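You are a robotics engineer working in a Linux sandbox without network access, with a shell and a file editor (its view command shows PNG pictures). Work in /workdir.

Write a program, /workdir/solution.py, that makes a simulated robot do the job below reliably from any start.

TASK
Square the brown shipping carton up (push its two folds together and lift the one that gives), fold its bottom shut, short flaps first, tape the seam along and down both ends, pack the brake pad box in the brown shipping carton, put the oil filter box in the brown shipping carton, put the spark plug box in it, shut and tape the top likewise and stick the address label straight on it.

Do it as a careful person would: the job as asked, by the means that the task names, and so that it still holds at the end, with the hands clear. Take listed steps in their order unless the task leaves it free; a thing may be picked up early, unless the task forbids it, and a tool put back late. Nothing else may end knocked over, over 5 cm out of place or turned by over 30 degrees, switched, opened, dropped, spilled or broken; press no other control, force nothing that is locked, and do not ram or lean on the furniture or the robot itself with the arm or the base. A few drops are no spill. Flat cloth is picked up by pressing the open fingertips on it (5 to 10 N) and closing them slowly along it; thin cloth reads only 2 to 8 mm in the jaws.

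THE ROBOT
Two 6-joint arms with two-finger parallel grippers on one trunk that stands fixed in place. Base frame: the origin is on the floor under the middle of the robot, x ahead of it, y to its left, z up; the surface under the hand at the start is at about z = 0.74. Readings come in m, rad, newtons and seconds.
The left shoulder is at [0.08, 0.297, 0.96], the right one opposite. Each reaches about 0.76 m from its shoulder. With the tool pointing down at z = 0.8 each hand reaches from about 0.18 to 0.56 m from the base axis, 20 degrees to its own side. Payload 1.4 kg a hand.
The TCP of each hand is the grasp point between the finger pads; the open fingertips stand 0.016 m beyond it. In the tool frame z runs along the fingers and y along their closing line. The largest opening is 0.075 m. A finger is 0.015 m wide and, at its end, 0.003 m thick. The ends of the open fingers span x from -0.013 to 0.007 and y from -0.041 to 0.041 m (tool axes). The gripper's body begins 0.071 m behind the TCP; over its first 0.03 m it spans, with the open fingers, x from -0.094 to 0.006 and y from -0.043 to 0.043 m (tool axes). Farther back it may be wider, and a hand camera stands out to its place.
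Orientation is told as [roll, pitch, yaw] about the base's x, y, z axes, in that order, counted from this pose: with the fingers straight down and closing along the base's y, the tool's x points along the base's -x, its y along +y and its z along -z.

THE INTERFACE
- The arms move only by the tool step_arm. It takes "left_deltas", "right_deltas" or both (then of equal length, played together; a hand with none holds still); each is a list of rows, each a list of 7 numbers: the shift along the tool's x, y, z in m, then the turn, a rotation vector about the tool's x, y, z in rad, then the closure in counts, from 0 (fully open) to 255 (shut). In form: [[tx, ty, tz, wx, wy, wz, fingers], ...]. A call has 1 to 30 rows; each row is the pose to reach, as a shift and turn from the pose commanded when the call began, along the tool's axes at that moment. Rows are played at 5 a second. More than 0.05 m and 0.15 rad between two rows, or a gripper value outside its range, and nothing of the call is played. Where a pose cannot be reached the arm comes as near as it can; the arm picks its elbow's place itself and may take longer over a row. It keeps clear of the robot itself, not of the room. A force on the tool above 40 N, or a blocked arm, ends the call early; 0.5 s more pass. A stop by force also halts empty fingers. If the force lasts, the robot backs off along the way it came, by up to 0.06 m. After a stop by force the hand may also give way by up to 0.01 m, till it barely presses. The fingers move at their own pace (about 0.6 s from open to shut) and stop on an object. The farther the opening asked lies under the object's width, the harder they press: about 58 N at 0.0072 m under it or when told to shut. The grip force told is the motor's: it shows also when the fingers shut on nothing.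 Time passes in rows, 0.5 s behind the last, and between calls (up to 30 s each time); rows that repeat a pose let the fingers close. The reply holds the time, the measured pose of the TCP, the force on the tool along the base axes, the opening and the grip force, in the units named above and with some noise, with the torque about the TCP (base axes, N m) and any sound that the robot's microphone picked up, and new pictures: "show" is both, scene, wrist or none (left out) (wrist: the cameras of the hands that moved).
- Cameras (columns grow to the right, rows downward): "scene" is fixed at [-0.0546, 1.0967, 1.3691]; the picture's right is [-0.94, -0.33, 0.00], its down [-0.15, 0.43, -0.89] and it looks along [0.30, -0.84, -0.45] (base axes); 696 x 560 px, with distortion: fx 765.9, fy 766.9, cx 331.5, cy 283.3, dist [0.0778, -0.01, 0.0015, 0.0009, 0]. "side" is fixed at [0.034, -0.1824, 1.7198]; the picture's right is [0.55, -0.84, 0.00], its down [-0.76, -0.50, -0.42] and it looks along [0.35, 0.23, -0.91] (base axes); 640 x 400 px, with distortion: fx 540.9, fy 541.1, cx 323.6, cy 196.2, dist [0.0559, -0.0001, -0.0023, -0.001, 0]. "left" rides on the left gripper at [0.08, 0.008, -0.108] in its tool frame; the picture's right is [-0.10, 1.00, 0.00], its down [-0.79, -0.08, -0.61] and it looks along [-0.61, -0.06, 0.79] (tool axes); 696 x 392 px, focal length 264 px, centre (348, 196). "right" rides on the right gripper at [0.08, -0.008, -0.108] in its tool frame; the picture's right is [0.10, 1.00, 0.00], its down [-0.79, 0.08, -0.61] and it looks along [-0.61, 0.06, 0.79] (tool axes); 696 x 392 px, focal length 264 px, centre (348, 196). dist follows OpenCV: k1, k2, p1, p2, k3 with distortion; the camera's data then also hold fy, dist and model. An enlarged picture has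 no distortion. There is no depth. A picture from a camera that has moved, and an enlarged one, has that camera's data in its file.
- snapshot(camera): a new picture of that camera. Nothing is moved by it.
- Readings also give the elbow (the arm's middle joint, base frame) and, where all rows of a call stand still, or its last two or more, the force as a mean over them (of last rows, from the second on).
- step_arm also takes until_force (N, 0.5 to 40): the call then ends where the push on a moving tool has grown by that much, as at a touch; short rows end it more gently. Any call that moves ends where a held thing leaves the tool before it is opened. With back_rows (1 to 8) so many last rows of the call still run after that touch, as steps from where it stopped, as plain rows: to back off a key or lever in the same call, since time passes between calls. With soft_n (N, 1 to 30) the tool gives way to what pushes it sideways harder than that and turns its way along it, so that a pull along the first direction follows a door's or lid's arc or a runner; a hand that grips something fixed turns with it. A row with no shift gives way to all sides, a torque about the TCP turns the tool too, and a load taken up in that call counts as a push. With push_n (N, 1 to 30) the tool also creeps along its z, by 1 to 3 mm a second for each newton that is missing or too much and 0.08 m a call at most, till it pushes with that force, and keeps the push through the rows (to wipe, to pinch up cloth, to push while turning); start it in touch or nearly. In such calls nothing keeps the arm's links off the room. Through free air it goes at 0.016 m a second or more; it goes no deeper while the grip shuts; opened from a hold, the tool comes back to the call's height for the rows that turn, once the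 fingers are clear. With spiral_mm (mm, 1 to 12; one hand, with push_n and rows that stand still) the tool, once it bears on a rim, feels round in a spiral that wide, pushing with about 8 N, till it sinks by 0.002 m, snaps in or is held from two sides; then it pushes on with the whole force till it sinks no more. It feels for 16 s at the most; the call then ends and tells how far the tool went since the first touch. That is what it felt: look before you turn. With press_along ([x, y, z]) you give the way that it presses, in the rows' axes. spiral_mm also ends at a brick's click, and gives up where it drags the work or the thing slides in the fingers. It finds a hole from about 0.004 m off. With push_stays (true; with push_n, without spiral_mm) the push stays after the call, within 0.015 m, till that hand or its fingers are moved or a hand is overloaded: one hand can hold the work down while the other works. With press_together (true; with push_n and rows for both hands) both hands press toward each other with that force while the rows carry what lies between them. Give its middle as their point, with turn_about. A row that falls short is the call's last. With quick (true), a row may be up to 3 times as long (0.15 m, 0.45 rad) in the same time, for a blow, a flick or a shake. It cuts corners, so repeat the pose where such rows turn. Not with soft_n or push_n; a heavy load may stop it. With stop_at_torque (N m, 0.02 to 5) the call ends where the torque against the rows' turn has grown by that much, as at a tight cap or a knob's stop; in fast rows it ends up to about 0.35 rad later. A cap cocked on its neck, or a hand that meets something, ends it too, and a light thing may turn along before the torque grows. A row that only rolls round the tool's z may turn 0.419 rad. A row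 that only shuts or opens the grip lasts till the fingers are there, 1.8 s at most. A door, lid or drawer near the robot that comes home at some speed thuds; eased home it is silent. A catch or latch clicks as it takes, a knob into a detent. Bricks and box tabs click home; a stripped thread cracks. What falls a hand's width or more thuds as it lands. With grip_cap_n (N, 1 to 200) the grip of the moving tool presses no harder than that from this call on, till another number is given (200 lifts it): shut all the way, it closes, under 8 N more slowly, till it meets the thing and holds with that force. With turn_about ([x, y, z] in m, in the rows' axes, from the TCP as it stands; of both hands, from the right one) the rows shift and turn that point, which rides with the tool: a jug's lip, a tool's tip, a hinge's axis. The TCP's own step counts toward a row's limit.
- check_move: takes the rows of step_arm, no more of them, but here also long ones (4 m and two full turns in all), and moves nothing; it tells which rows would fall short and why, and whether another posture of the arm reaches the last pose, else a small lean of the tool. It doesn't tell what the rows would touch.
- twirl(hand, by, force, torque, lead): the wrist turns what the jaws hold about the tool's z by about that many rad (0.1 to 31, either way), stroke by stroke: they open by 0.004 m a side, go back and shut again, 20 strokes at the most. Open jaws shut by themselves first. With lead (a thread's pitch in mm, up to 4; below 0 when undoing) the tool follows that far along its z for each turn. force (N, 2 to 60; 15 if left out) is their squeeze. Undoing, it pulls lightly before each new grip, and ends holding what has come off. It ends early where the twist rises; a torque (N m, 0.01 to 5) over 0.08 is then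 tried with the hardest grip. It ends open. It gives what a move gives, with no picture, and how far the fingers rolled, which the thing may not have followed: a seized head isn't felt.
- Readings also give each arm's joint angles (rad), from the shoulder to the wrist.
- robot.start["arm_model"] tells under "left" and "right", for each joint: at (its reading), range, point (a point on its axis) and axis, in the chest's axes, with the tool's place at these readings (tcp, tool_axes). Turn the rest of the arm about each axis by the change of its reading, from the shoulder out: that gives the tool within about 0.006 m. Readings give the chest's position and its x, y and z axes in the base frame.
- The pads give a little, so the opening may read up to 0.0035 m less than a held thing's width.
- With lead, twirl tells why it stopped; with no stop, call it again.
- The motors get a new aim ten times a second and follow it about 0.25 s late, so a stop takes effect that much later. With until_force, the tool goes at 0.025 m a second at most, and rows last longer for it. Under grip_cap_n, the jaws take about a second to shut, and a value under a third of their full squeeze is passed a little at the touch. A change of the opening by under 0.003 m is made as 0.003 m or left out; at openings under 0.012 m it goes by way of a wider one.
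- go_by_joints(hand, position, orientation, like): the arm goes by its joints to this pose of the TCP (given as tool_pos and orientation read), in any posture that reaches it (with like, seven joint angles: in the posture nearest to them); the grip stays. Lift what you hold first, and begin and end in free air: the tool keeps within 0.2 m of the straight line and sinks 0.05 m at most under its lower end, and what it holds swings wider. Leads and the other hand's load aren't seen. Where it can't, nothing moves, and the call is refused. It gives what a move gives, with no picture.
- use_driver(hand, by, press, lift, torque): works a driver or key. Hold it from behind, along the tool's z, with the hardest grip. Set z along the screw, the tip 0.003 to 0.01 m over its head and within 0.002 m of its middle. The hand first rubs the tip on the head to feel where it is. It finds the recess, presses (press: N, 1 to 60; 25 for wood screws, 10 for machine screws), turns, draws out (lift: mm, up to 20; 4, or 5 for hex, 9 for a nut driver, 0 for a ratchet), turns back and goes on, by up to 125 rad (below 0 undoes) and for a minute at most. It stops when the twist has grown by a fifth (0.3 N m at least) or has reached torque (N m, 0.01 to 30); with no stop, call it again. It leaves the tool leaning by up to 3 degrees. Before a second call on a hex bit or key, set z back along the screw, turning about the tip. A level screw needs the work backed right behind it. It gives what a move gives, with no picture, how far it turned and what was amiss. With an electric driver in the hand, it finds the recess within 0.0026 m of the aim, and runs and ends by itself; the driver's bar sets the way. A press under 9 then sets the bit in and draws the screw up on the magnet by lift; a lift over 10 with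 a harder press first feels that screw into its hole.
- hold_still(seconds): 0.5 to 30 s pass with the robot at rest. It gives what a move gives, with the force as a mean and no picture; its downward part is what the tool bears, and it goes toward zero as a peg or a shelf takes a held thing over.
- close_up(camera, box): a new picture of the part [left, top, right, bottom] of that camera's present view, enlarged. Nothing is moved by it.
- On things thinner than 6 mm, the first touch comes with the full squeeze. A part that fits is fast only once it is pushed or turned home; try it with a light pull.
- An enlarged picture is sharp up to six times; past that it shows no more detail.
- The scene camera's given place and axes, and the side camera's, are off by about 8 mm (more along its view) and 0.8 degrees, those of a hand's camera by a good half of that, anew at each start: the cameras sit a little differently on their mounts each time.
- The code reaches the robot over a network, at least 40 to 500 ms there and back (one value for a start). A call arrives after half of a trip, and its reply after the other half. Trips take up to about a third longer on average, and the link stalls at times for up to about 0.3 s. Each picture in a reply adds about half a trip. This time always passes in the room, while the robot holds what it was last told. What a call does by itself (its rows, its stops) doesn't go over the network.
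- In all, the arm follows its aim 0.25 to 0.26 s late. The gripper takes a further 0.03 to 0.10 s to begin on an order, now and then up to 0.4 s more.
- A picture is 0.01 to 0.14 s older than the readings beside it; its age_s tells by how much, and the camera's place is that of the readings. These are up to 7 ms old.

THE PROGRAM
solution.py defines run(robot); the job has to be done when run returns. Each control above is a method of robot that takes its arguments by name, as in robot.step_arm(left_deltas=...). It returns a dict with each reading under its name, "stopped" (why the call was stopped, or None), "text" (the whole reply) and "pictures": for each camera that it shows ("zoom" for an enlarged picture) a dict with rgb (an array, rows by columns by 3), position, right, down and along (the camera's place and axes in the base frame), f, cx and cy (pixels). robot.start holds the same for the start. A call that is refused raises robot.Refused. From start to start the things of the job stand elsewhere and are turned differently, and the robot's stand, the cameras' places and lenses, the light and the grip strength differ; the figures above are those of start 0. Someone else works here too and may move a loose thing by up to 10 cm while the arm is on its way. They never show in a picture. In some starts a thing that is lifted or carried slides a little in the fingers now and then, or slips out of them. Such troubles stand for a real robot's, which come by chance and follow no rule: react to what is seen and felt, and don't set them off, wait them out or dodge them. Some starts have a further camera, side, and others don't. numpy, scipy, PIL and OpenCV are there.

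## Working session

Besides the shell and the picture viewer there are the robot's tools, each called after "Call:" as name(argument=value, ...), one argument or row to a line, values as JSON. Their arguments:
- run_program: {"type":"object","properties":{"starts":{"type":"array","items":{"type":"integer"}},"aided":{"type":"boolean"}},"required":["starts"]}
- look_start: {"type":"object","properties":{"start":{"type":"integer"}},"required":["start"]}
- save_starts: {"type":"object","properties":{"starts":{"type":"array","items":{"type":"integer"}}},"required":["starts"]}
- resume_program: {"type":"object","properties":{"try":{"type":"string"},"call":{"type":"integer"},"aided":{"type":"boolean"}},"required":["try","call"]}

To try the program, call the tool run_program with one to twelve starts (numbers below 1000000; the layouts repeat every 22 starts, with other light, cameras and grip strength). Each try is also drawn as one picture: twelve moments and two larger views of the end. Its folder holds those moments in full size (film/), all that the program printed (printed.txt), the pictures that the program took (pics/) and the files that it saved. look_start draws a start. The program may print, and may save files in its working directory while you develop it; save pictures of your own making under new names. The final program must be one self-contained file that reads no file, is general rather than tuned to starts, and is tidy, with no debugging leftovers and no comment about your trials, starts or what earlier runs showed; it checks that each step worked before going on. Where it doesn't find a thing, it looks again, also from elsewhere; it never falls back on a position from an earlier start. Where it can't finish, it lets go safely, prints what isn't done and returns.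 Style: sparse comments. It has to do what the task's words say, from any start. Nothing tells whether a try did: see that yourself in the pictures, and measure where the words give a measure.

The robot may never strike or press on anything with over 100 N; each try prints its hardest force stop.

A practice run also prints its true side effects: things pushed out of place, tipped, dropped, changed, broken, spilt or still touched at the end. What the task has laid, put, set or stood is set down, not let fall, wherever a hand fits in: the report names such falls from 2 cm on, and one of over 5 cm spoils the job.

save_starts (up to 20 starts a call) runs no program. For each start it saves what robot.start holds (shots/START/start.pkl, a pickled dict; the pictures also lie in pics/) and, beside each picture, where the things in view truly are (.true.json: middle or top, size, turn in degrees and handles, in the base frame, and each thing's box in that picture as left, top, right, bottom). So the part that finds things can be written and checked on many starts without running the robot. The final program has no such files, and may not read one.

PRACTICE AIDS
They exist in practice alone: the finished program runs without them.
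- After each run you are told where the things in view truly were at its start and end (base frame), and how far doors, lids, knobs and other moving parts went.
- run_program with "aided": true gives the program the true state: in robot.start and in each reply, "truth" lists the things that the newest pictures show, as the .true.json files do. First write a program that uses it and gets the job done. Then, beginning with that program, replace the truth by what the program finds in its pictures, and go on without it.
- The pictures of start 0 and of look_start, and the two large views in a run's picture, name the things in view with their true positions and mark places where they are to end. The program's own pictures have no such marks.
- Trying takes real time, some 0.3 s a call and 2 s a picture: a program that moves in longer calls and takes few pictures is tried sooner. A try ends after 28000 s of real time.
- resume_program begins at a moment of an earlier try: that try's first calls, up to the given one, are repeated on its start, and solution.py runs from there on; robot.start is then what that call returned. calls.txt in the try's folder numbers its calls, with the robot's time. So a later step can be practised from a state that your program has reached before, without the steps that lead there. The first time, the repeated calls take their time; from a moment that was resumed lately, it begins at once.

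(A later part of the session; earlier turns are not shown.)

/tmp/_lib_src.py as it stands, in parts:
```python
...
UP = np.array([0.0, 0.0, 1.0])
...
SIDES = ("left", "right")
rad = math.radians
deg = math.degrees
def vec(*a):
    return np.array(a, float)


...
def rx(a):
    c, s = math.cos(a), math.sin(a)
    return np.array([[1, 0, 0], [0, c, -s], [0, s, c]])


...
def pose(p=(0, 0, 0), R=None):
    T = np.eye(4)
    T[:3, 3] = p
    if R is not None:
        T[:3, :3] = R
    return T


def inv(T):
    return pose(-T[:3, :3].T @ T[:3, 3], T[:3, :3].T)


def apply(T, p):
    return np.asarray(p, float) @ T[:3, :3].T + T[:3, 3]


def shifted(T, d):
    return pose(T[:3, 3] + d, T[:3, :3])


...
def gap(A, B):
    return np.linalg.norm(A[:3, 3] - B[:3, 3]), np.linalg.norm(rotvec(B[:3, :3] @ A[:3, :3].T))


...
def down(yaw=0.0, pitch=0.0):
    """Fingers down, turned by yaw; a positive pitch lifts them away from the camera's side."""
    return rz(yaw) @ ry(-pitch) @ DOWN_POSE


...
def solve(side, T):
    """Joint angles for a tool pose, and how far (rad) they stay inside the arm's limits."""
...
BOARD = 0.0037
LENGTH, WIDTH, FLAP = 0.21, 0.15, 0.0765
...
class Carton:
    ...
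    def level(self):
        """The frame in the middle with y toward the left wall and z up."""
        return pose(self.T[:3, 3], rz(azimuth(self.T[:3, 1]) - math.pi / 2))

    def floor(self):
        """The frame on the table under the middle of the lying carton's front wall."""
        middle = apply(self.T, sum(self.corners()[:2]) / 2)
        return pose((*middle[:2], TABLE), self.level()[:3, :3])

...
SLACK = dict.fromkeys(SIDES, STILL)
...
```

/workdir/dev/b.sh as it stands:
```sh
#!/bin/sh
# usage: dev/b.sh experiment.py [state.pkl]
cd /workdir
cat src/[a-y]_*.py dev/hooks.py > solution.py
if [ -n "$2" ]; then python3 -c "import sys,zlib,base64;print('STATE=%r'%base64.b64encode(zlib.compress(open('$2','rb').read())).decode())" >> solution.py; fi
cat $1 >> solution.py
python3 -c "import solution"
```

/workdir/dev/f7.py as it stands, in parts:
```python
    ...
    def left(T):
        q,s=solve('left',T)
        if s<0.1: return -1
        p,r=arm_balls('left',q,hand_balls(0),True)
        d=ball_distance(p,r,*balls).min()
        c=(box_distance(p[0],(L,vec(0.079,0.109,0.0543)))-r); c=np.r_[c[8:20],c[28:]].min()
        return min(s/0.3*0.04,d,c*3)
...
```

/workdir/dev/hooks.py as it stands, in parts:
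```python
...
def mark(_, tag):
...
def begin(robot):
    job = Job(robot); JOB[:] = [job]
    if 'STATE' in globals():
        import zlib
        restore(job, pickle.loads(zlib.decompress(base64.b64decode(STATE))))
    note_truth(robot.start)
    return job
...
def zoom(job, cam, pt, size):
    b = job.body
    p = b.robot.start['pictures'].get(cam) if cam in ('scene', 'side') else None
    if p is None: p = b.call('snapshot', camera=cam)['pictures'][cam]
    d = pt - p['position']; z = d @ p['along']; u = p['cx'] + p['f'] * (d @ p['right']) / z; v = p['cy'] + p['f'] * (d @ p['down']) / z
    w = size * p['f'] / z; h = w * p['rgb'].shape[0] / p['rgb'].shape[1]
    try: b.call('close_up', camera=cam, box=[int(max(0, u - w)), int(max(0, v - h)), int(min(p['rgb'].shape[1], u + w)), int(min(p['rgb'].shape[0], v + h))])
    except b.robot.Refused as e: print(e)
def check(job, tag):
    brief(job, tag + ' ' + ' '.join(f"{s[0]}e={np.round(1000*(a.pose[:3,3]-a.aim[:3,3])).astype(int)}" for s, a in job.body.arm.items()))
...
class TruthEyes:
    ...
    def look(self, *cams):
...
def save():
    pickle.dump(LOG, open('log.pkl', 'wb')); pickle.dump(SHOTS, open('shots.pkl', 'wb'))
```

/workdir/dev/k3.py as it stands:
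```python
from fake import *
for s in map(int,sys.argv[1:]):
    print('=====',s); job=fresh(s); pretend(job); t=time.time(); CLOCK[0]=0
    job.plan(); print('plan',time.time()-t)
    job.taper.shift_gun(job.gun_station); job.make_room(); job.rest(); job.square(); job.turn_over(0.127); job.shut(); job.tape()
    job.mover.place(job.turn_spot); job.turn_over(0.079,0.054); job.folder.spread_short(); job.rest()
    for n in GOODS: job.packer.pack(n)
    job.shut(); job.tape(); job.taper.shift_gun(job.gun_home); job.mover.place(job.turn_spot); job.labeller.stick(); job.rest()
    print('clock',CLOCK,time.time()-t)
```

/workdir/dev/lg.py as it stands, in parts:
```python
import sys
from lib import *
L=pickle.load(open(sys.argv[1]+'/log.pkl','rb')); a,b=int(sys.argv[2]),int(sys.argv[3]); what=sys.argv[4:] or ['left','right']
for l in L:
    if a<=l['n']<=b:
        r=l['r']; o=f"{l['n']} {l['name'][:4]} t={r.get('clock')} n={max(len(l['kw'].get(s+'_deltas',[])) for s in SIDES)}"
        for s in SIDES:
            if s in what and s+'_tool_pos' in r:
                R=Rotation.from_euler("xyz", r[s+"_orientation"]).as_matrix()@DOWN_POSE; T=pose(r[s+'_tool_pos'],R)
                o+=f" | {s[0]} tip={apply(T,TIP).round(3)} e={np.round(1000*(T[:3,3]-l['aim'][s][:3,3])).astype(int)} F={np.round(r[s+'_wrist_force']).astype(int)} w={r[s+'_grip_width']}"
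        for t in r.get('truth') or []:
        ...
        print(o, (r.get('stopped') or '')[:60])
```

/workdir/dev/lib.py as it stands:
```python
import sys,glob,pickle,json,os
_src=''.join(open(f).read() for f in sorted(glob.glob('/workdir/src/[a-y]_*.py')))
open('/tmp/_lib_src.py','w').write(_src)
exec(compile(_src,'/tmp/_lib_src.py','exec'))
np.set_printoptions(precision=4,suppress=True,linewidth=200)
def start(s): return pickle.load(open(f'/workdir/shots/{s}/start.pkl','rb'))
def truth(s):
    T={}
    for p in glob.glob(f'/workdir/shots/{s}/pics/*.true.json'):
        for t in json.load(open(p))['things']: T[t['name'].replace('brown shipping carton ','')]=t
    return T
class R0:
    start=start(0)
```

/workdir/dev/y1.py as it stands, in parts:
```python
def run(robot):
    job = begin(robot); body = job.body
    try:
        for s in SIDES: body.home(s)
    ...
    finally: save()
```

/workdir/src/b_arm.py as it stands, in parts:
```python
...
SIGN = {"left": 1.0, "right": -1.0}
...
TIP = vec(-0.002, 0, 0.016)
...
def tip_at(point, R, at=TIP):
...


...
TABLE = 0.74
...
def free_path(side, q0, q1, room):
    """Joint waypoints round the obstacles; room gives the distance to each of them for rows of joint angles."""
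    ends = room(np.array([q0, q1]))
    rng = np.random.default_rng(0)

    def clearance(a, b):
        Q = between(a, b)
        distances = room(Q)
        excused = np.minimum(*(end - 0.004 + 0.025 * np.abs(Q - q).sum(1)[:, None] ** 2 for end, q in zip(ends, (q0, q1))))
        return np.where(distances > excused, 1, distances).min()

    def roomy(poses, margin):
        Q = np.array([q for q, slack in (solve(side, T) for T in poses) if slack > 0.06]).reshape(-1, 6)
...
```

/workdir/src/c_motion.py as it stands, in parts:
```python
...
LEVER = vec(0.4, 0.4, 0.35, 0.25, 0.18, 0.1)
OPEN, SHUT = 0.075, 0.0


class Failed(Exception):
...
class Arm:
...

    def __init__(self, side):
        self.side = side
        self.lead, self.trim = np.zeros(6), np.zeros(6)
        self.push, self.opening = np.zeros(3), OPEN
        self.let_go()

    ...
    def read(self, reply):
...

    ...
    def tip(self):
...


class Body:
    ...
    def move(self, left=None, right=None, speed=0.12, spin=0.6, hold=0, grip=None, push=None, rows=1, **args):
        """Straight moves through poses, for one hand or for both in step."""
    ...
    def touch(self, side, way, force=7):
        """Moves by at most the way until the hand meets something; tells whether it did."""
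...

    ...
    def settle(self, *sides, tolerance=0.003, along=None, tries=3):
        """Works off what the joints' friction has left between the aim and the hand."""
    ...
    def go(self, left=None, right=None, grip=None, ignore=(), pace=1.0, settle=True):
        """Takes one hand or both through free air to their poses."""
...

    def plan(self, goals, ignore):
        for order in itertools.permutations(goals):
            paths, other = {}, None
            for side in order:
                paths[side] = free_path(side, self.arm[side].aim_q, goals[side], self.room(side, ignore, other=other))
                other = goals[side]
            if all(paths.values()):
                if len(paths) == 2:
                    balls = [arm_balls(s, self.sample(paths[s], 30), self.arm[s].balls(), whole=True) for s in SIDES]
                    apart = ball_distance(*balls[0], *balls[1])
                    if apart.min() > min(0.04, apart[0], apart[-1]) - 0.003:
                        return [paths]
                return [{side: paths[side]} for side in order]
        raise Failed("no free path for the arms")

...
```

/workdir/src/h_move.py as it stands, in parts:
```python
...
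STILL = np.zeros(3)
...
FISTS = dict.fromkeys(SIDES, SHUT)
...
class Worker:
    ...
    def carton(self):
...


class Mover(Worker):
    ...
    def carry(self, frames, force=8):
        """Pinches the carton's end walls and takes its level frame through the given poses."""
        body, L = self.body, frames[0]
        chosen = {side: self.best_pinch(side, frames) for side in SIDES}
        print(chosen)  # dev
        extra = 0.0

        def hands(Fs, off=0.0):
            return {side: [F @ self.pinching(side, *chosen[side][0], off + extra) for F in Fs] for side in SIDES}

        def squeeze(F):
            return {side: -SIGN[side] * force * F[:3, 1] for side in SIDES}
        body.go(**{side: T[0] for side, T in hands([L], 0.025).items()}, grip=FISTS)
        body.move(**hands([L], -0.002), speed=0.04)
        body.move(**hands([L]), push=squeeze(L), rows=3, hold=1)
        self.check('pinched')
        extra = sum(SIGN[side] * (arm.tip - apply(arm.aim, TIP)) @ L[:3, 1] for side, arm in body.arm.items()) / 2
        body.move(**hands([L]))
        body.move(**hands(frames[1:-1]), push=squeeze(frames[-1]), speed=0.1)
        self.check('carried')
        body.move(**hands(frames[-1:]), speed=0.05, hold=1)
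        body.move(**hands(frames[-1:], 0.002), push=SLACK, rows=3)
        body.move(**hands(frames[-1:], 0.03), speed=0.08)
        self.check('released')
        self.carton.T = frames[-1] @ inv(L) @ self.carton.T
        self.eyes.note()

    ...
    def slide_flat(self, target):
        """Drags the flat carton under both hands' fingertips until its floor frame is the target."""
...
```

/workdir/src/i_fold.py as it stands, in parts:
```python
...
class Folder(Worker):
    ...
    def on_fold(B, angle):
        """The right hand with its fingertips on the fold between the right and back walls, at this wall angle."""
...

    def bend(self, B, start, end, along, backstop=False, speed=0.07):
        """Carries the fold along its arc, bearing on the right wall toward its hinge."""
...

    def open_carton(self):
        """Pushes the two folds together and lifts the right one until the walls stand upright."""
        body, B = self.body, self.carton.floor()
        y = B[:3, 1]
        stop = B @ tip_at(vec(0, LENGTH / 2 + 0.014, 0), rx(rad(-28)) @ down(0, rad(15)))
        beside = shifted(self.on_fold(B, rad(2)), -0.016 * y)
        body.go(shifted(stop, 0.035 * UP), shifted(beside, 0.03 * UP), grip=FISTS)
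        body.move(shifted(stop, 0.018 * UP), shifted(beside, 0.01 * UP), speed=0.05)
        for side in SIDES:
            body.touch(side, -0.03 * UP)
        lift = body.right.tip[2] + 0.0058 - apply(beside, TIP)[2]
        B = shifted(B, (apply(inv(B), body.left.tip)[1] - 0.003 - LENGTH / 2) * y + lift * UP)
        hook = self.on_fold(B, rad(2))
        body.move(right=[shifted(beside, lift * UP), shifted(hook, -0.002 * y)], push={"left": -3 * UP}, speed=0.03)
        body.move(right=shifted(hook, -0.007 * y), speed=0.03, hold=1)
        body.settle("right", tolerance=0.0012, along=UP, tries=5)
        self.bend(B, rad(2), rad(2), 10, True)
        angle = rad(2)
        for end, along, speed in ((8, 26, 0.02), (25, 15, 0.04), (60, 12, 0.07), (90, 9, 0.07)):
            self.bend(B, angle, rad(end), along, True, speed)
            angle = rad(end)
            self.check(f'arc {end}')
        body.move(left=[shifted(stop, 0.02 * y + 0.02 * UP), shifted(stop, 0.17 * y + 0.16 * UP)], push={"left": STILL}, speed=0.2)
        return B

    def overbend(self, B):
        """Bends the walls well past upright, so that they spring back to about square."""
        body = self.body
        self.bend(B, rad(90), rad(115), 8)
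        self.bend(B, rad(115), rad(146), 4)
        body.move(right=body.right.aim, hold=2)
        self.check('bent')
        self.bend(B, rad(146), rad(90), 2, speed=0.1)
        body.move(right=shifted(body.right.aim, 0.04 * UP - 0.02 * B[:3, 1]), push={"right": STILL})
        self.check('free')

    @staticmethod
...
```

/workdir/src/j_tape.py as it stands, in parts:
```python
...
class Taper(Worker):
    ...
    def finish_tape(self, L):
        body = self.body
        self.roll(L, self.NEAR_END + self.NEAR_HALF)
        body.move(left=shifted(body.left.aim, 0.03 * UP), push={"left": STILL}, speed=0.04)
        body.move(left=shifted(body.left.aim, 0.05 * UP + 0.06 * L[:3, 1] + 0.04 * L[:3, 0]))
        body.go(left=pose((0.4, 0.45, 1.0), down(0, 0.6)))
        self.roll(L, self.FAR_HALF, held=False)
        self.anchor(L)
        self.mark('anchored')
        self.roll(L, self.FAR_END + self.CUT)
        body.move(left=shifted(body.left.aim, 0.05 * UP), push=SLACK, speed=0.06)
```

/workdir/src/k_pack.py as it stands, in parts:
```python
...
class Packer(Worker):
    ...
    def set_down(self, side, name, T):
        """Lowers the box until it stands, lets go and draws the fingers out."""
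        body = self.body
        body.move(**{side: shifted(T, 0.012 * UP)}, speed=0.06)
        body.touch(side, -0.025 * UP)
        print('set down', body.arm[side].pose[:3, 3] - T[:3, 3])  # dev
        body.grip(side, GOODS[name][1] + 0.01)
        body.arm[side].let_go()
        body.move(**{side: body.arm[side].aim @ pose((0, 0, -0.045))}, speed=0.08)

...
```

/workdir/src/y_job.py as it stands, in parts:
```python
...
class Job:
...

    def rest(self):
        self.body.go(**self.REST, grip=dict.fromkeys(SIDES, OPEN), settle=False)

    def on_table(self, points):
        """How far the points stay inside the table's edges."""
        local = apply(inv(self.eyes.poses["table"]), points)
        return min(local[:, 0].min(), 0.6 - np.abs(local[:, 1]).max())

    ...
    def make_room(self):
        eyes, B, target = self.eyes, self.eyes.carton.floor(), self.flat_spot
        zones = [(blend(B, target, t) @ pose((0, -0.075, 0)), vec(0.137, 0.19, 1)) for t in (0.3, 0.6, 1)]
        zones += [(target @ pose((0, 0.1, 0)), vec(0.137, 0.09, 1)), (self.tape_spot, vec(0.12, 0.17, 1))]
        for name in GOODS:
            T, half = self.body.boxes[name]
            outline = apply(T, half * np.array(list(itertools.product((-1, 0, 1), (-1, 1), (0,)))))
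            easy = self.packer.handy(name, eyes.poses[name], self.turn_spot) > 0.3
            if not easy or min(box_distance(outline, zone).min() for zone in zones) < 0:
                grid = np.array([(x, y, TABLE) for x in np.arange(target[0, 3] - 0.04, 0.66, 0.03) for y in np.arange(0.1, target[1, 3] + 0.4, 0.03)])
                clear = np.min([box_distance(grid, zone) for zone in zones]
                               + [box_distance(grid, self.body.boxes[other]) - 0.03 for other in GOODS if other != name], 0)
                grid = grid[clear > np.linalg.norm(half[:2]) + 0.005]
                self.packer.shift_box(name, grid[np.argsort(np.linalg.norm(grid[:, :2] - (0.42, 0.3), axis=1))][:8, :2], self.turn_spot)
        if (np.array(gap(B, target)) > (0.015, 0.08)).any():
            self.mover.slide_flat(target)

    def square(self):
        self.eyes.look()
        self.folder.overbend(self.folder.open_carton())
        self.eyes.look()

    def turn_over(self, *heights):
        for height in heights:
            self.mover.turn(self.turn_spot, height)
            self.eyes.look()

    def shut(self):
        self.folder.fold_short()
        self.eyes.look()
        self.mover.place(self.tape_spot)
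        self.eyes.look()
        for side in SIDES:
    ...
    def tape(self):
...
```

```bash
cd /workdir && python3 - <<'EOF'
s=open('src/y_job.py').read()
a=s.index('    REST = '); b=s.index('    def __init__')
s=s[:a]+s[b:]
a=s.index('    def rest(self)'); b=s.index('    def on_table')
s=s[:a]+s[b:]
open('src/y_job.py','w').write(s)
s=open('src/c_motion.py').read()
s=s.replace('''OPEN, SHUT = 0.075, 0.0
''','''OPEN, SHUT = 0.075, 0.0
REST = {"left": pose((0.3, 0.36, 1.0), down(rad(-45), 0.1)), "right": pose((0.3, -0.4, 1.0), down(rad(40), 0.1))}
''')
s=s.replace('''    def plan(self, goals, ignore):
        for order in itertools.permutations(goals):
''','''    def rest(self, *sides):
        self.go(**{side: REST[side] for side in sides or SIDES}, settle=False)

    def plan(self, goals, ignore):
        """Paths to play one after the other; an arm that is in the way draws back first."""
        parts = self.paths(goals, ignore)
        for side in () if parts else SIDES:
            for part in self.paths({side: solve(side, REST[side])[0]}, ignore):
                yield part
            parts = self.paths(goals, ignore)
            if parts:
                break
        if not parts:
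            raise Failed("no free path for the arms")
        yield from parts

    def paths(self, goals, ignore):
        for order in itertools.permutations(goals):
''')
s=s.replace('''                return [{side: paths[side]} for side in order]
        raise Failed("no free path for the arms")''','''                return [{side: paths[side]} for side in order]
        return []''')
open('src/c_motion.py','w').write(s)
s=open('src/j_tape.py').read()
s=s.replace('''push=SLACK, speed=0.06)
''','''push=SLACK, speed=0.06)
        body.rest("left")
''')
open('src/j_tape.py','w').write(s)
EOF
sed -i 's/job.rest()/job.body.rest()/g' dev/k3.py dev/y1.py; cd dev && python3 k3.py 13 2>&1 | grep -v '^width\|^set down\|^{\|^left\|^right' | tail -5; cd .. && sh dev/b.sh dev/y1.py
```

```text
anchor 1.0 [-0.7647 -0.4415 -0.4695]
shift gun 0.996
label 46.0 0.996 38.0 1.0
press 1.0
clock [789.1999999999998] 8.714399814605713
```

Call:
run_program(
  starts=[13],
  aided=true,
)

```text
start 13: the program crashed; ended at 180 s after 92 calls; force stops 3, the hardest at 117 N; side effects: order back is still touched; picture: runs/038_start13/film.png
truly, at the start (base frame, m): brown shipping carton middle [0.36, -0.004, 0.742], turned -79.0 degrees; brake pad box middle [0.609, 0.14, 0.754], turned 154.0 degrees; brown shipping carton inside top [0.316, -0.013, 0.818], turned -79.0 degrees; oil filter box middle [0.461, 0.182, 0.761], turned 164.0 degrees; spark plug box middle [0.383, 0.281, 0.752], turned 52.0 degrees; address label middle [0.421, -0.406, 0.815], turned -84.0 degrees; brown shipping carton back bottom flap middle [0.3, -0.168, 0.751], turned to 0.0 degrees (shut 90.0, open 0.0); brown shipping carton back wall middle [0.387, -0.152, 0.751],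 turned to 178.0 degrees (shut 90.0, open 0.0); brown shipping carton right bottom flap middle [0.31, -0.197, 0.744], turned to -0.0 degrees (shut 90.0, open 0.0); brown shipping carton right wall middle [0.393, -0.181, 0.744], turned to 2.0 degrees (shut 90.0, open 0.0); brown shipping carton front bottom flap middle [0.272, -0.021, 0.742], turned to 0.0 degrees (shut 90.0, open 0.0); brown shipping carton left bottom flap middle [0.271, 0.009, 0.748], turned to 0.0 degrees (shut 90.0, open 0.0); brown shipping carton left wall middle [0.354, 0.025, 0.748], turned to 2.0 degrees (shut 90.0, open 0.0); brown shipping carton back top flap middle [0.475, -0.135, 0.751], turned to 0.0 degrees (shut 90.0, open 0.0); brown shipping carton left top flap middle [0.437, 0.041, 0.748], turned to 0.0 degrees (shut 90.0, open 0.0); brown shipping carton right top flap middle [0.477, -0.165, 0.744], turned to -0.0 degrees (shut 90.0, open 0.0)
truly, at the end (base frame, m): brown shipping carton middle [0.376, 0.002, 0.742], turned -90.0 degrees; brake pad box middle [0.484, 0.371, 0.754], turned -91.0 degrees; brown shipping carton inside top [0.332, 0.002, 0.819], turned -90.0 degrees; oil filter box middle [0.34, 0.366, 0.761], turned -91.0 degrees; spark plug box middle [0.542, 0.223, 0.752], turned -57.0 degrees; address label middle [0.421, -0.406, 0.815], turned -84.0 degrees; brown shipping carton right wall middle [0.378, -0.178, 0.744], turned to 2.0 degrees (shut 90.0, open 0.0); brown shipping carton left wall middle [0.376, 0.032, 0.749], turned to 2.0 degrees (shut 90.0, open 0.0); brown shipping carton back wall middle [0.378, -0.148, 0.751], turned to 178.0 degrees (shut 90.0, open 0.0); brown shipping carton right bottom flap middle [0.293, -0.178, 0.744], turned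 to 0.0 degrees (shut 90.0, open 0.0); brown shipping carton left bottom flap middle [0.291, 0.032, 0.749], turned to 0.0 degrees (shut 90.0, open 0.0); brown shipping carton back bottom flap middle [0.289, -0.148, 0.751], turned to 0.0 degrees (shut 90.0, open 0.0); brown shipping carton left top flap middle [0.461, 0.033, 0.749], turned to 0.0 degrees (shut 90.0, open 0.0); brown shipping carton right top flap middle [0.463, -0.177, 0.744], turned to 0.0 degrees (shut 90.0, open 0.0); brown shipping carton front bottom flap middle [0.288, 0.002, 0.742], turned to 0.0 degrees (shut 90.0, open 0.0); brown shipping carton front top flap middle [0.465, 0.003, 0.742], turned to 0.0 degrees (shut 90.0, open 0.0)
truly, parts that move: brown shipping carton back bottom flap turns from 90 (shut) to 0 (open) degrees: 0 at the start, 0 to 0 on the way, 0 at the end; brown shipping carton back wall turns from 90 (shut) to 0 (open) degrees: 178 at the start, 178 to 178 on the way, 178 at the end; brown shipping carton right bottom flap turns from 90 (shut) to 0 (open) degrees: -0 at the start, -0 to -0 on the way, 0 at the end; brown shipping carton right wall turns from 90 (shut) to 0 (open) degrees: 2 at the start, 2 to 2 on the way, 2 at the end; brown shipping carton front bottom flap turns from 90 (shut) to 0 (open) degrees: 0 at the start, 0 to 0 on the way, 0 at the end; brown shipping carton left bottom flap turns from 90 (shut) to 0 (open) degrees: 0 at the start, 0 to 0 on the way, 0 at the end; brown shipping carton left wall turns from 90 (shut) to 0 (open) degrees: 2 at the start, 2 to 2 on the way, 2 at the end; brown shipping carton back top flap turns from 90 (shut) to 0 (open) degrees: 0 at the start, 0 to 0 on the way, 0 at the end
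ft gun 0.996
width 0.022
brake pad box 0.5873179849375815 left [0.49 0.37 0.74]
width 0.0517
set down [-0.0035  0.0008 -0.0062]
oil filter box 0.6 left [0.34 0.37 0.74]
width 0.0498
set down [-0.0022 -0.0006 -0.0049]
spark plug box 0.599 left [0.58 0.25 0.74]
width 0.0247
set down [ 0.0004 -0.0007 -0.0022]
  STOP 60 stopped in row 7 (left hand): the held thing left the tool; the commanded pose is now the 
MARK room 68 t 137.8
#79 arc 8 le=[-22 -61  28] re=[-28  75  35]: th=2  c=[377 -73 746] yaw=0 turn=0 tilt=0 FL=[-2  2  0] FR=[ 0  0 -2]
#80 arc 25 le=[-11 -41  18] re=[-20  47  14]: th=2  c=[377 -73 746] yaw=0 turn=0 tilt=0 FL=[-1 -1  0] FR=[-1  1 -2]
#81 arc 60 le=[ -6 -27  10] re=[-19  14 -11]: th=2  c=[377 -73 746] yaw=0 turn=-0 tilt=0 FL=[0 0 0] FR=[ 0  0 -3]
#82 arc 90 le=[ -3 -11   3] re=[-20 -10 -29]: th=2  c=[377 -73 746] yaw=0 turn=-0 tilt=0 FL=[-1 -1  0] FR=[-5 -3  0]
#86 bent le=[ 0  1 -1] re=[-13 -27 -27]: th=2  c=[377 -73 746] yaw=0 turn=-0 tilt=0 FL=[ 0  0 -2] FR=[-4 -4  0]
#88 free le=[0 1 0] re=[7 1 5]: th=2  c=[377 -73 746] yaw=0 turn=-0 tilt=0 FL=[-1  0 -2] FR=[ 0  1 -2]
MARK square 89 t 173.6
{'left': ((52, 55), np.float64(-1.0514174003241135)), 'right': ((38, 55), np.float64(-1.185613580033602))}
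  STOP 90 stopped in row 12 (left hand): the force on the tool passed its limit at 117 N (the readin
  STOP 91 stopped in row 2 (left hand): the force on the tool passed its limit at 50 N (the readings
  STOP 92 stopped in row 2 (left hand): the force on the tool passed its limit at 57 N (the readings
Traceback (most recent call last):
  File "solution.py", line 1620, in run
    job.turn_over(0.127); job.mark('turned')
    ~~~~~~~~~~~~~^^^^^^^
  File "solution.py", line 1455, in turn_over
    self.mover.turn(self.turn_spot, height)
    ~~~~~~~~~~~~~~~^^^^^^^^^^^^^^^^^^^^^^^^
  File "solution.py", line 961, in turn
    self.carry(frames + [goal @ pose(R=ry(rad(90)))])
    ~~~~~~~~~~^^^^^^^^^^^^^^^^^^^^^^^^^^^^^^^^^^^^^^^
  File "solution.py", line 940, in carry
    body.go(**{side: T[0] for side, T in hands([L], 0.025).items()}, grip=FISTS)
    ~~~~~~~^^^^^^^^^^^^^^^^^^^^^^^^^^^^^^^^^^^^^^^^^^^^^^^^^^^^^^^^^^^^^^^^^^^^^
  File "solution.py", line 489, in go
    raise Failed("an arm is blocked")
<run_path>.Failed: an arm is blocked
```

```bash
cd /workdir/dev && python3 lg.py ../runs/038_start13 56 80 left right | cut -c1-230
```

```text
56 step t=112.2 n=4 | l tip=[0.576 0.251 0.761] e=[-4  1 -2] F=[-1 -1  2] w=0.0247 | r tip=[ 0.456 -0.653  0.828] e=[3 0 3] F=[1 0 0] w=0.0597 
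57 step t=114.1 n=6 | l tip=[0.58  0.249 0.749] e=[ 0 -1 11] F=[-2  0  6] w=0.0243 | r tip=[ 0.456 -0.653  0.828] e=[3 0 3] F=[1 0 0] w=0.0597 
58 step t=116.8 n=5 | l tip=[0.581 0.248 0.751] e=[ 1 -2 13] F=[0 1 0] w=0.0353 | r tip=[ 0.456 -0.653  0.828] e=[3 0 3] F=[0 0 0] w=0.0597 
59 step t=118.2 n=3 | l tip=[0.568 0.269 0.773] e=[-1  0 -4] F=[ 6  0 -1] w=0.0353 | r tip=[ 0.456 -0.653  0.828] e=[3 0 3] F=[0 0 0] w=0.0597 
60 step t=121.2 n=18 | l tip=[0.499 0.203 0.83 ] e=[151 156  52] F=[0 0 0] w=0.0 | r tip=[ 0.524 -0.474  0.852] e=[ 130 -308   73] F=[ 1 -1  1] w=0.0 stopped in row 7 (left hand): the held thing left the tool; 
61 step t=124.3 n=11 | l tip=[0.346 0.056 0.773] e=[-2  2 -3] F=[ 4 -3 -2] w=0.0 | r tip=[ 0.388 -0.172  0.772] e=[-3 -1 -4] F=[ 5  1 -1] w=0.0 
62 step t=125.4 n=2 | l tip=[0.349 0.054 0.776] e=[0 0 0] F=[-1  1 -3] w=0.0 | r tip=[ 0.391 -0.171  0.778] e=[0 0 2] F=[ 4  1 -3] w=0.0 
63 step t=128.6 n=9 | l tip=[0.347 0.056 0.752] e=[-1  1 16] F=[-1  0  2] w=0.0 | r tip=[ 0.391 -0.171  0.777] e=[0 0 1] F=[-1 -1  0] w=0.0 stopped in row 8 (left hand): the force on the tool changed 
64 step t=131.3 n=9 | l tip=[0.347 0.056 0.752] e=[0 0 0] F=[-1  0  3] w=0.0 | r tip=[ 0.388 -0.173  0.753] e=[-3 -1 17] F=[ 0 -1  3] w=0.0 stopped in row 7 (right hand): the force on the tool changed
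65 step t=132.3 n=1 | l tip=[0.348 0.058 0.752] e=[1 2 0] F=[-1  0  4] w=0.0 | r tip=[ 0.386 -0.171  0.753] e=[-1  2  0] F=[ 0 -2  4] w=0.0 
66 step t=133.8 n=4 | l tip=[0.386 0.085 0.752] e=[7 3 0] F=[-5  2  2] w=0.0 | r tip=[ 0.37  -0.15   0.754] e=[-6  2  1] F=[ 5 -1  2] w=0.0 
67 step t=135.1 n=3 | l tip=[0.383 0.081 0.804] e=[4 0 2] F=[-2  1 -3] w=0.0 | r tip=[ 0.38  -0.148  0.805] e=[3 3 2] F=[-1  0 -2] w=0.0 
68 step t=137.8 n=10 | l tip=[0.302 0.356 0.986] e=[-1 -1  2] F=[4 1 2] w=0.0 | r tip=[ 0.302 -0.398  0.986] e=[-1  0  2] F=[ 0  0 -2] w=0.0 
69 snap t=None n=0 
70 step t=140.9 n=10 | l tip=[0.378 0.139 0.77 ] e=[-7  3 -5] F=[0 0 2] w=0.0 | r tip=[ 0.364 -0.257  0.773] e=[-7 -1 -5] F=[ 0 -1  3] w=0.0 
71 step t=142.0 n=2 | l tip=[0.386 0.136 0.774] e=[ 1  0 -1] F=[-1  0 -2] w=0.0 | r tip=[ 0.371 -0.256  0.775] e=[ 0  1 -2] F=[-1 -1 -3] w=0.0 
72 step t=143.1 n=2 | l tip=[0.382 0.137 0.755] e=[-3  1 -2] F=[0 0 2] w=0.0 | r tip=[ 0.365 -0.255  0.755] e=[-6  2 -2] F=[ 1 -2  2] w=0.0 
73 step t=144.9 n=7 | l tip=[0.384 0.136 0.748] e=[-1  0 20] F=[0 2 3] w=0.0 | r tip=[ 0.368 -0.255  0.756] e=[-4  1 -2] F=[-1  0  1] w=0.0 stopped in row 5 (left hand): the force on the tool changed 
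74 step t=146.9 n=7 | l tip=[0.385 0.136 0.748] e=[0 0 0] F=[-1  1  0] w=0.0 | r tip=[ 0.37  -0.256  0.741] e=[-1  1 14] F=[ 0 -1  2] w=0.0 stopped in row 7 (right hand): the force on the tool changed
75 step t=149.1 n=7 | l tip=[0.384 0.137 0.748] e=[0 1 0] F=[0 0 3] w=0.0 | r tip=[ 0.369 -0.232  0.745] e=[-3 -1 -2] F=[ 5 -2 -3] w=0.0 
76 step t=150.2 n=2 | l tip=[0.384 0.137 0.748] e=[0 1 0] F=[0 0 3] w=0.0 | r tip=[ 0.366 -0.235  0.744] e=[-6  1 -3] F=[ 0  1 -2] w=0.0 
77 step t=151.3 n=2 | l tip=[0.384 0.137 0.748] e=[0 1 0] F=[-1  0  3] w=0.0 | r tip=[ 0.371 -0.238  0.746] e=[-1 -2 -1] F=[-4  1  3] w=0.0 
78 step t=152.6 n=2 | l tip=[0.383 0.133 0.749] e=[-1 -3  1] F=[-1  7  2] w=0.0 | r tip=[ 0.37  -0.22   0.752] e=[-2  8  4] F=[ 0 -9  1] w=0.0 
79 step t=154.1 n=4 | l tip=[0.36  0.071 0.779] e=[-22 -61  28] F=[-2  2  0] w=0.0 | r tip=[ 0.342 -0.147  0.801] e=[-28  75  35] F=[ 0  0 -2] w=0.0 
80 step t=156.1 n=6 | l tip=[0.372 0.092 0.767] e=[-11 -41  18] F=[-1 -1  0] w=0.0 | r tip=[ 0.351 -0.165  0.821] e=[-20  47  14] F=[-1  1 -2] w=0.0 
```

View /workdir/runs/038_start13/film.png

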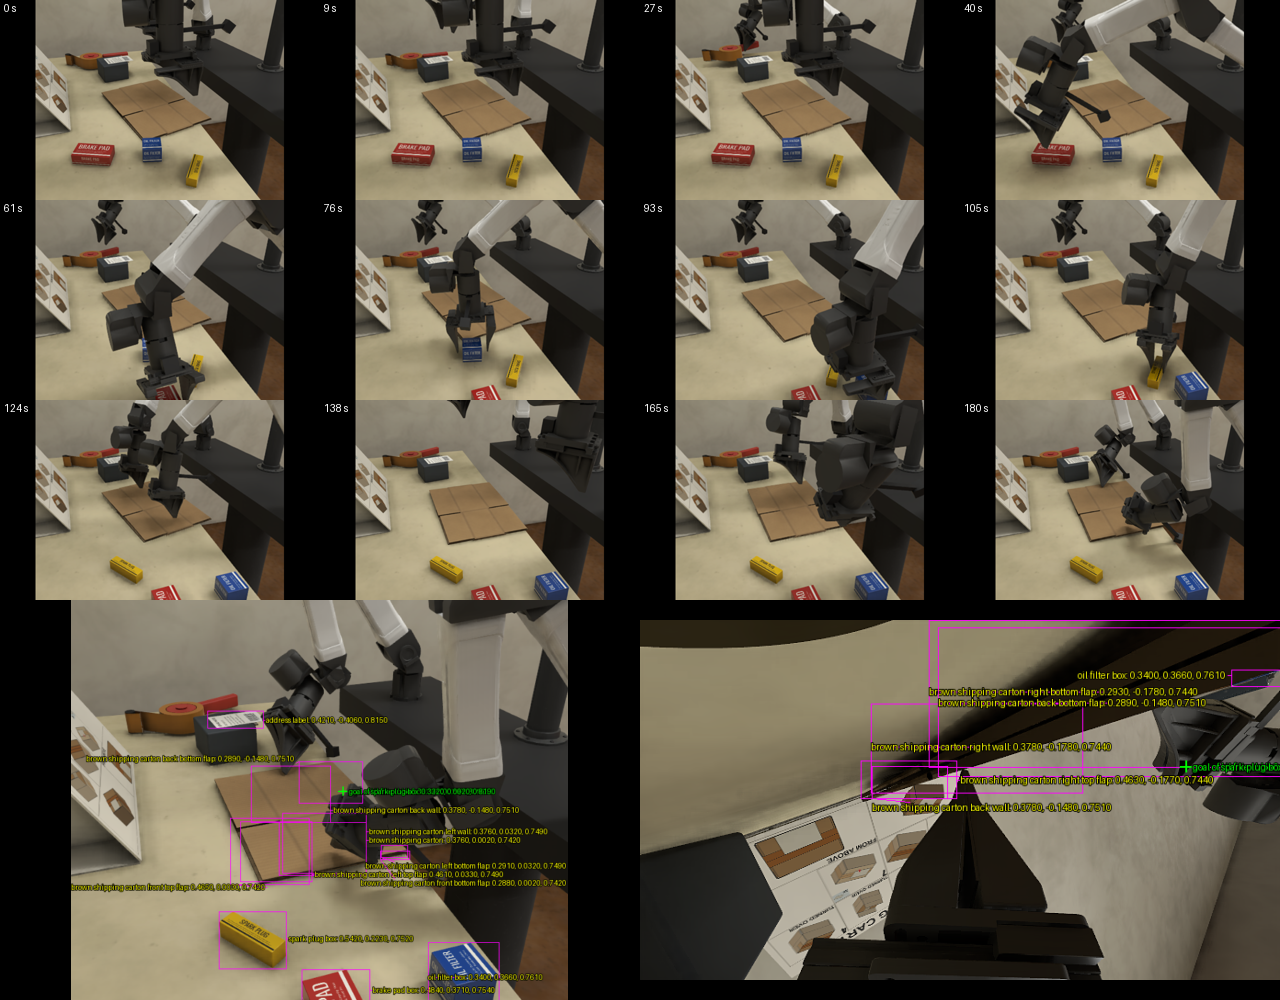

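```bash
cd /workdir/dev && python3 lg.py ../runs/038_start13 69 79 carton | cut -c1-130; python3 lg.py ../runs/019_start13 28 40 left right carton | cut -c1-250
```

```text
69 snap t=None n=0 | brown shi [0.381, 0.017, 0.742] y-92.0 t0  
70 step t=140.9 n=10 | brown shi [0.381, 0.017, 0.742] y-92.0 t0  
71 step t=142.0 n=2 | brown shi [0.381, 0.017, 0.742] y-92.0 t0  
72 step t=143.1 n=2 | brown shi [0.381, 0.017, 0.742] y-92.0 t0  
73 step t=144.9 n=7 | brown shi [0.381, 0.017, 0.742] y-92.0 t0  stopped in row 5 (left hand): the force on the tool changed 
74 step t=146.9 n=7 | brown shi [0.381, 0.017, 0.742] y-92.0 t0  stopped in row 7 (right hand): the force on the tool changed
75 step t=149.1 n=7 | brown shi [0.381, 0.023, 0.742] y-92.0 t0  
76 step t=150.2 n=2 | brown shi [0.381, 0.023, 0.742] y-92.0 t0  
77 step t=151.3 n=2 | brown shi [0.381, 0.023, 0.742] y-92.0 t0  
78 step t=152.6 n=2 | brown shi [0.382, 0.033, 0.742] y-92.0 t0  
79 step t=154.1 n=4 | brown shi [0.376, 0.002, 0.742] y-90.0 t0  
28 step t=45.6 n=2 | l tip=[0.377 0.133 0.755] e=[-6  1 -3] F=[ 0 -1  2] w=0.0 | r tip=[ 0.366 -0.257  0.755] e=[-6  3 -2] F=[ 0 -1  1] w=0.0 | brown shi [0.38, 0.013, 0.742] y-92.0 t0  
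29 step t=47.4 n=7 | l tip=[0.379 0.131 0.748] e=[-5 -1 20] F=[0 2 3] w=0.0 | r tip=[ 0.369 -0.258  0.756] e=[-3  2 -2] F=[ 0  0 -1] w=0.0 | brown shi [0.38, 0.013, 0.742] y-92.0 t0  stopped in row 5 (left hand): the force on the tool changed 
30 step t=49.4 n=7 | l tip=[0.379 0.131 0.748] e=[0 0 0] F=[0 1 2] w=0.0 | r tip=[ 0.372 -0.258  0.741] e=[ 0  1 14] F=[ 1 -2  3] w=0.0 | brown shi [0.38, 0.013, 0.742] y-92.0 t0  stopped in row 7 (right hand): the force on the tool changed
31 step t=51.4 n=6 | l tip=[0.378 0.131 0.747] e=[0 1 0] F=[0 0 3] w=0.0 | r tip=[ 0.369 -0.238  0.745] e=[-4 -1 -2] F=[ 4 -3 -3] w=0.0 | brown shi [0.381, 0.018, 0.742] y-92.0 t0  
32 step t=52.5 n=2 | l tip=[0.378 0.131 0.747] e=[0 1 0] F=[-1  0  3] w=0.0 | r tip=[ 0.366 -0.24   0.745] e=[-6  1 -2] F=[-1  1 -2] w=0.0 | brown shi [0.381, 0.018, 0.742] y-92.0 t0  
33 step t=53.6 n=2 | l tip=[0.378 0.131 0.747] e=[0 1 0] F=[0 0 4] w=0.0 | r tip=[ 0.371 -0.244  0.746] e=[-1 -2 -1] F=[-1  1 -2] w=0.0 | brown shi [0.381, 0.018, 0.742] y-92.0 t0  
34 step t=54.7 n=2 | l tip=[0.378 0.129 0.749] e=[-1 -2  1] F=[1 7 2] w=0.0 | r tip=[ 0.37  -0.225  0.751] e=[-3  8  4] F=[ 3 -8 -2] w=0.0 | brown shi [0.382, 0.028, 0.742] y-92.0 t0  
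35 step t=56.2 n=4 | l tip=[0.377 0.125 0.75 ] e=[-2 -5  2] F=[ 0 18  3] w=0.0 | r tip=[ 0.367 -0.22   0.766] e=[-6 12  3] F=[ -1 -21  -2] w=0.0 | brown shi [0.381, 0.028, 0.742] y-92.0 t0  
36 step t=58.1 n=6 | l tip=[0.378 0.128 0.749] e=[-1 -3  1] F=[ 1 10  4] w=0.0 | r tip=[ 0.367 -0.212  0.805] e=[-6  8  0] F=[  0 -11  -1] w=0.0 | brown shi [0.381, 0.028, 0.742] y-92.0 t0  
37 step t=60.9 n=10 | l tip=[0.378 0.129 0.748] e=[ 0 -2  0] F=[0 6 2] w=0.0 | r tip=[ 0.37  -0.155  0.871] e=[-5  4  0] F=[ 0 -6  4] w=0.0 | brown shi [0.381, 0.027, 0.742] y-92.0 t0  
38 step t=63.2 n=8 | l tip=[0.378 0.13  0.748] e=[-1  0  0] F=[0 3 2] w=0.0 | r tip=[ 0.374 -0.078  0.893] e=[-3  6  1] F=[-4 -2  8] w=0.0 | brown shi [0.381, 0.026, 0.743] y-92.0 t1  
39 step t=65.3 n=7 | l tip=[0.397 0.305 0.899] e=[ 7  3 -1] F=[ 0 -1 -2] w=0.0 | r tip=[ 0.374 -0.077  0.893] e=[-3  7  1] F=[-4 -2  9] w=0.0 | brown shi [0.381, 0.026, 0.742] y-92.0 t0  
40 step t=67.2 n=6 | l tip=[0.388 0.303 0.899] e=[-1  1 -1] F=[-1 -1 -2] w=0.0 | r tip=[ 0.376 -0.013  0.877] e=[-3  8 -1] F=[-3  0  6] w=0.0 | brown shi [0.381, 0.026, 0.742] y-92.0 t0  
```

```bash
cd /workdir
python3 - <<'EOF'
s=open('src/i_fold.py').read()
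a=s.index('    def open_carton'); b=s.index('    def overbend')
s=s[:a]+'''    def open_carton(self, height):
        """Pushes the two folds together and lifts the right one; returns the floor frame if the walls came upright."""
        body, B = self.body, self.carton.floor()
        y = B[:3, 1]
        stop = B @ tip_at(vec(0, LENGTH / 2 + 0.014, 0), rx(rad(-28)) @ down(0, rad(15)))
        beside = shifted(self.on_fold(B, rad(2)), -0.016 * y)
        body.go(shifted(stop, 0.035 * UP), shifted(beside, 0.03 * UP), grip=FISTS)
        body.move(shifted(stop, 0.018 * UP), shifted(beside, 0.01 * UP), speed=0.05)
        for side in SIDES:
            body.touch(side, -0.03 * UP)
        lift = body.right.tip[2] + height - apply(beside, TIP)[2]
        B = shifted(B, (apply(inv(B), body.left.tip)[1] - 0.003 - LENGTH / 2) * y + lift * UP)
        hook = self.on_fold(B, rad(2))
        body.move(right=[shifted(beside, lift * UP), shifted(hook, -0.002 * y)], push={"left": -3 * UP}, speed=0.03)
        body.move(right=shifted(hook, -0.007 * y), speed=0.03, hold=1)
        body.settle("right", tolerance=0.0012, along=UP, tries=5)
        angle, force = rad(2), 8.0
        for _ in range(16):
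            aim = angle + min(angle - rad(2), rad(20)) / 2 + rad(1.5) * (force > 8)
            self.bend(B, angle, aim, force, True, 0.03 + 0.06 * angle)
            fold = apply(inv(B), apply(body.right.pose, TIP + (0, 0.003, 0))) - (0, -LENGTH / 2, BOARD)
            before, angle = angle, math.atan2(fold[2], -fold[1])
            reach = np.linalg.norm(fold[1:]) - WIDTH
            self.check(f'open f={force:.0f} aim={deg(aim):.0f} angle={deg(angle):.1f} reach={reach:.3f} left={(body.left.tip - apply(body.left.aim, TIP)) @ y:.3f}')
            if reach < -0.022 or angle > rad(55):
                break
            force = min(force + 3.5, 26) if angle < rad(12) or reach > 0.004 else max(force - 4, 12)
        opened = angle > rad(55) and abs(reach) < 0.022
        if opened:
            self.bend(B, angle, rad(90), 9, True)
            body.move(left=[shifted(stop, 0.02 * y + 0.02 * UP), shifted(stop, 0.17 * y + 0.16 * UP)], push={"left": STILL}, speed=0.2)
            return B
        body.move(*(shifted(body.arm[side].aim, (0.02 * SIGN[side] * y + 0.04 * UP)) for side in SIDES), push=SLACK, speed=0.05)
        return None

'''+s[b:]
s=s.replace('''        self.check('free')
''','''        self.carton.T, self.carton.angle = pose((*B[:2, 3], TABLE + WIDTH / 2 + BOARD), B[:3, :3]), math.pi / 2
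        self.check('free')
''')
open('src/i_fold.py','w').write(s)
s=open('src/y_job.py').read()
a=s.index('        if (np.array(gap(B, target))'); b=s.index('    def turn_over')
s=s[:a]+'''
    def square(self):
        for height in (0.005, 0.004, 0.0065, 0.003, 0.008):
            if (np.array(gap(self.eyes.carton.floor(), self.flat_spot)) > (0.015, 0.08)).any():
                self.mover.slide_flat(self.flat_spot)
                self.eyes.look()
            B = self.folder.open_carton(height)
            if B is not None:
                self.folder.overbend(B)
            self.eyes.look()
            if abs(self.eyes.carton.angle - math.pi / 2) < rad(15):
                return
        raise Failed("the carton does not open")

'''+s[b:]
open('src/y_job.py','w').write(s)
s=open('src/k_pack.py').read()
s=s.replace("body.arm[side].aim @ pose((0, 0, -0.045))}, speed=0.08)","shifted(body.arm[side].aim, 0.055 * UP)}, speed=0.08)")
open('src/k_pack.py','w').write(s)
s=open('src/b_arm.py').read()
s=s.replace('''    rng = np.random.default_rng(0)
''','''    if ends[1].min() < -0.004:
        return None
    rng = np.random.default_rng(0)
''')
open('src/b_arm.py','w').write(s)
s=open('src/h_move.py').read()
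s=s.replace('''        extra = 0.0

''','''        if min(merit for _, merit in chosen.values()) < 0:
            raise Failed("the hands cannot reach the carton's ends")
        extra = 0.0

''')
open('src/h_move.py','w').write(s)
EOF
cat > dev/y2.py <<'EOF'
def run(robot):
    job = begin(robot); body = job.body
    try:
        job.eyes.look()
        job.square(); job.mark('square')
        job.turn_over(0.127); job.mark('turned')
        job.shut(); job.mark('shut')
        job.tape(); job.mark('taped')
        L = job.eyes.carton.level()
        zoom(job, 'scene', apply(L, (0, 0.05, 0.03)), 0.16)
        body.go(right=pose(apply(L, (-0.12, -0.26, 0.1)), down(rad(55 + 55), 0.2))); job.eyes.look('right')
    finally: save()
EOF
sh dev/b.sh dev/y2.py runs/038_start13/state_room.pkl
```

```text
(no output)
```

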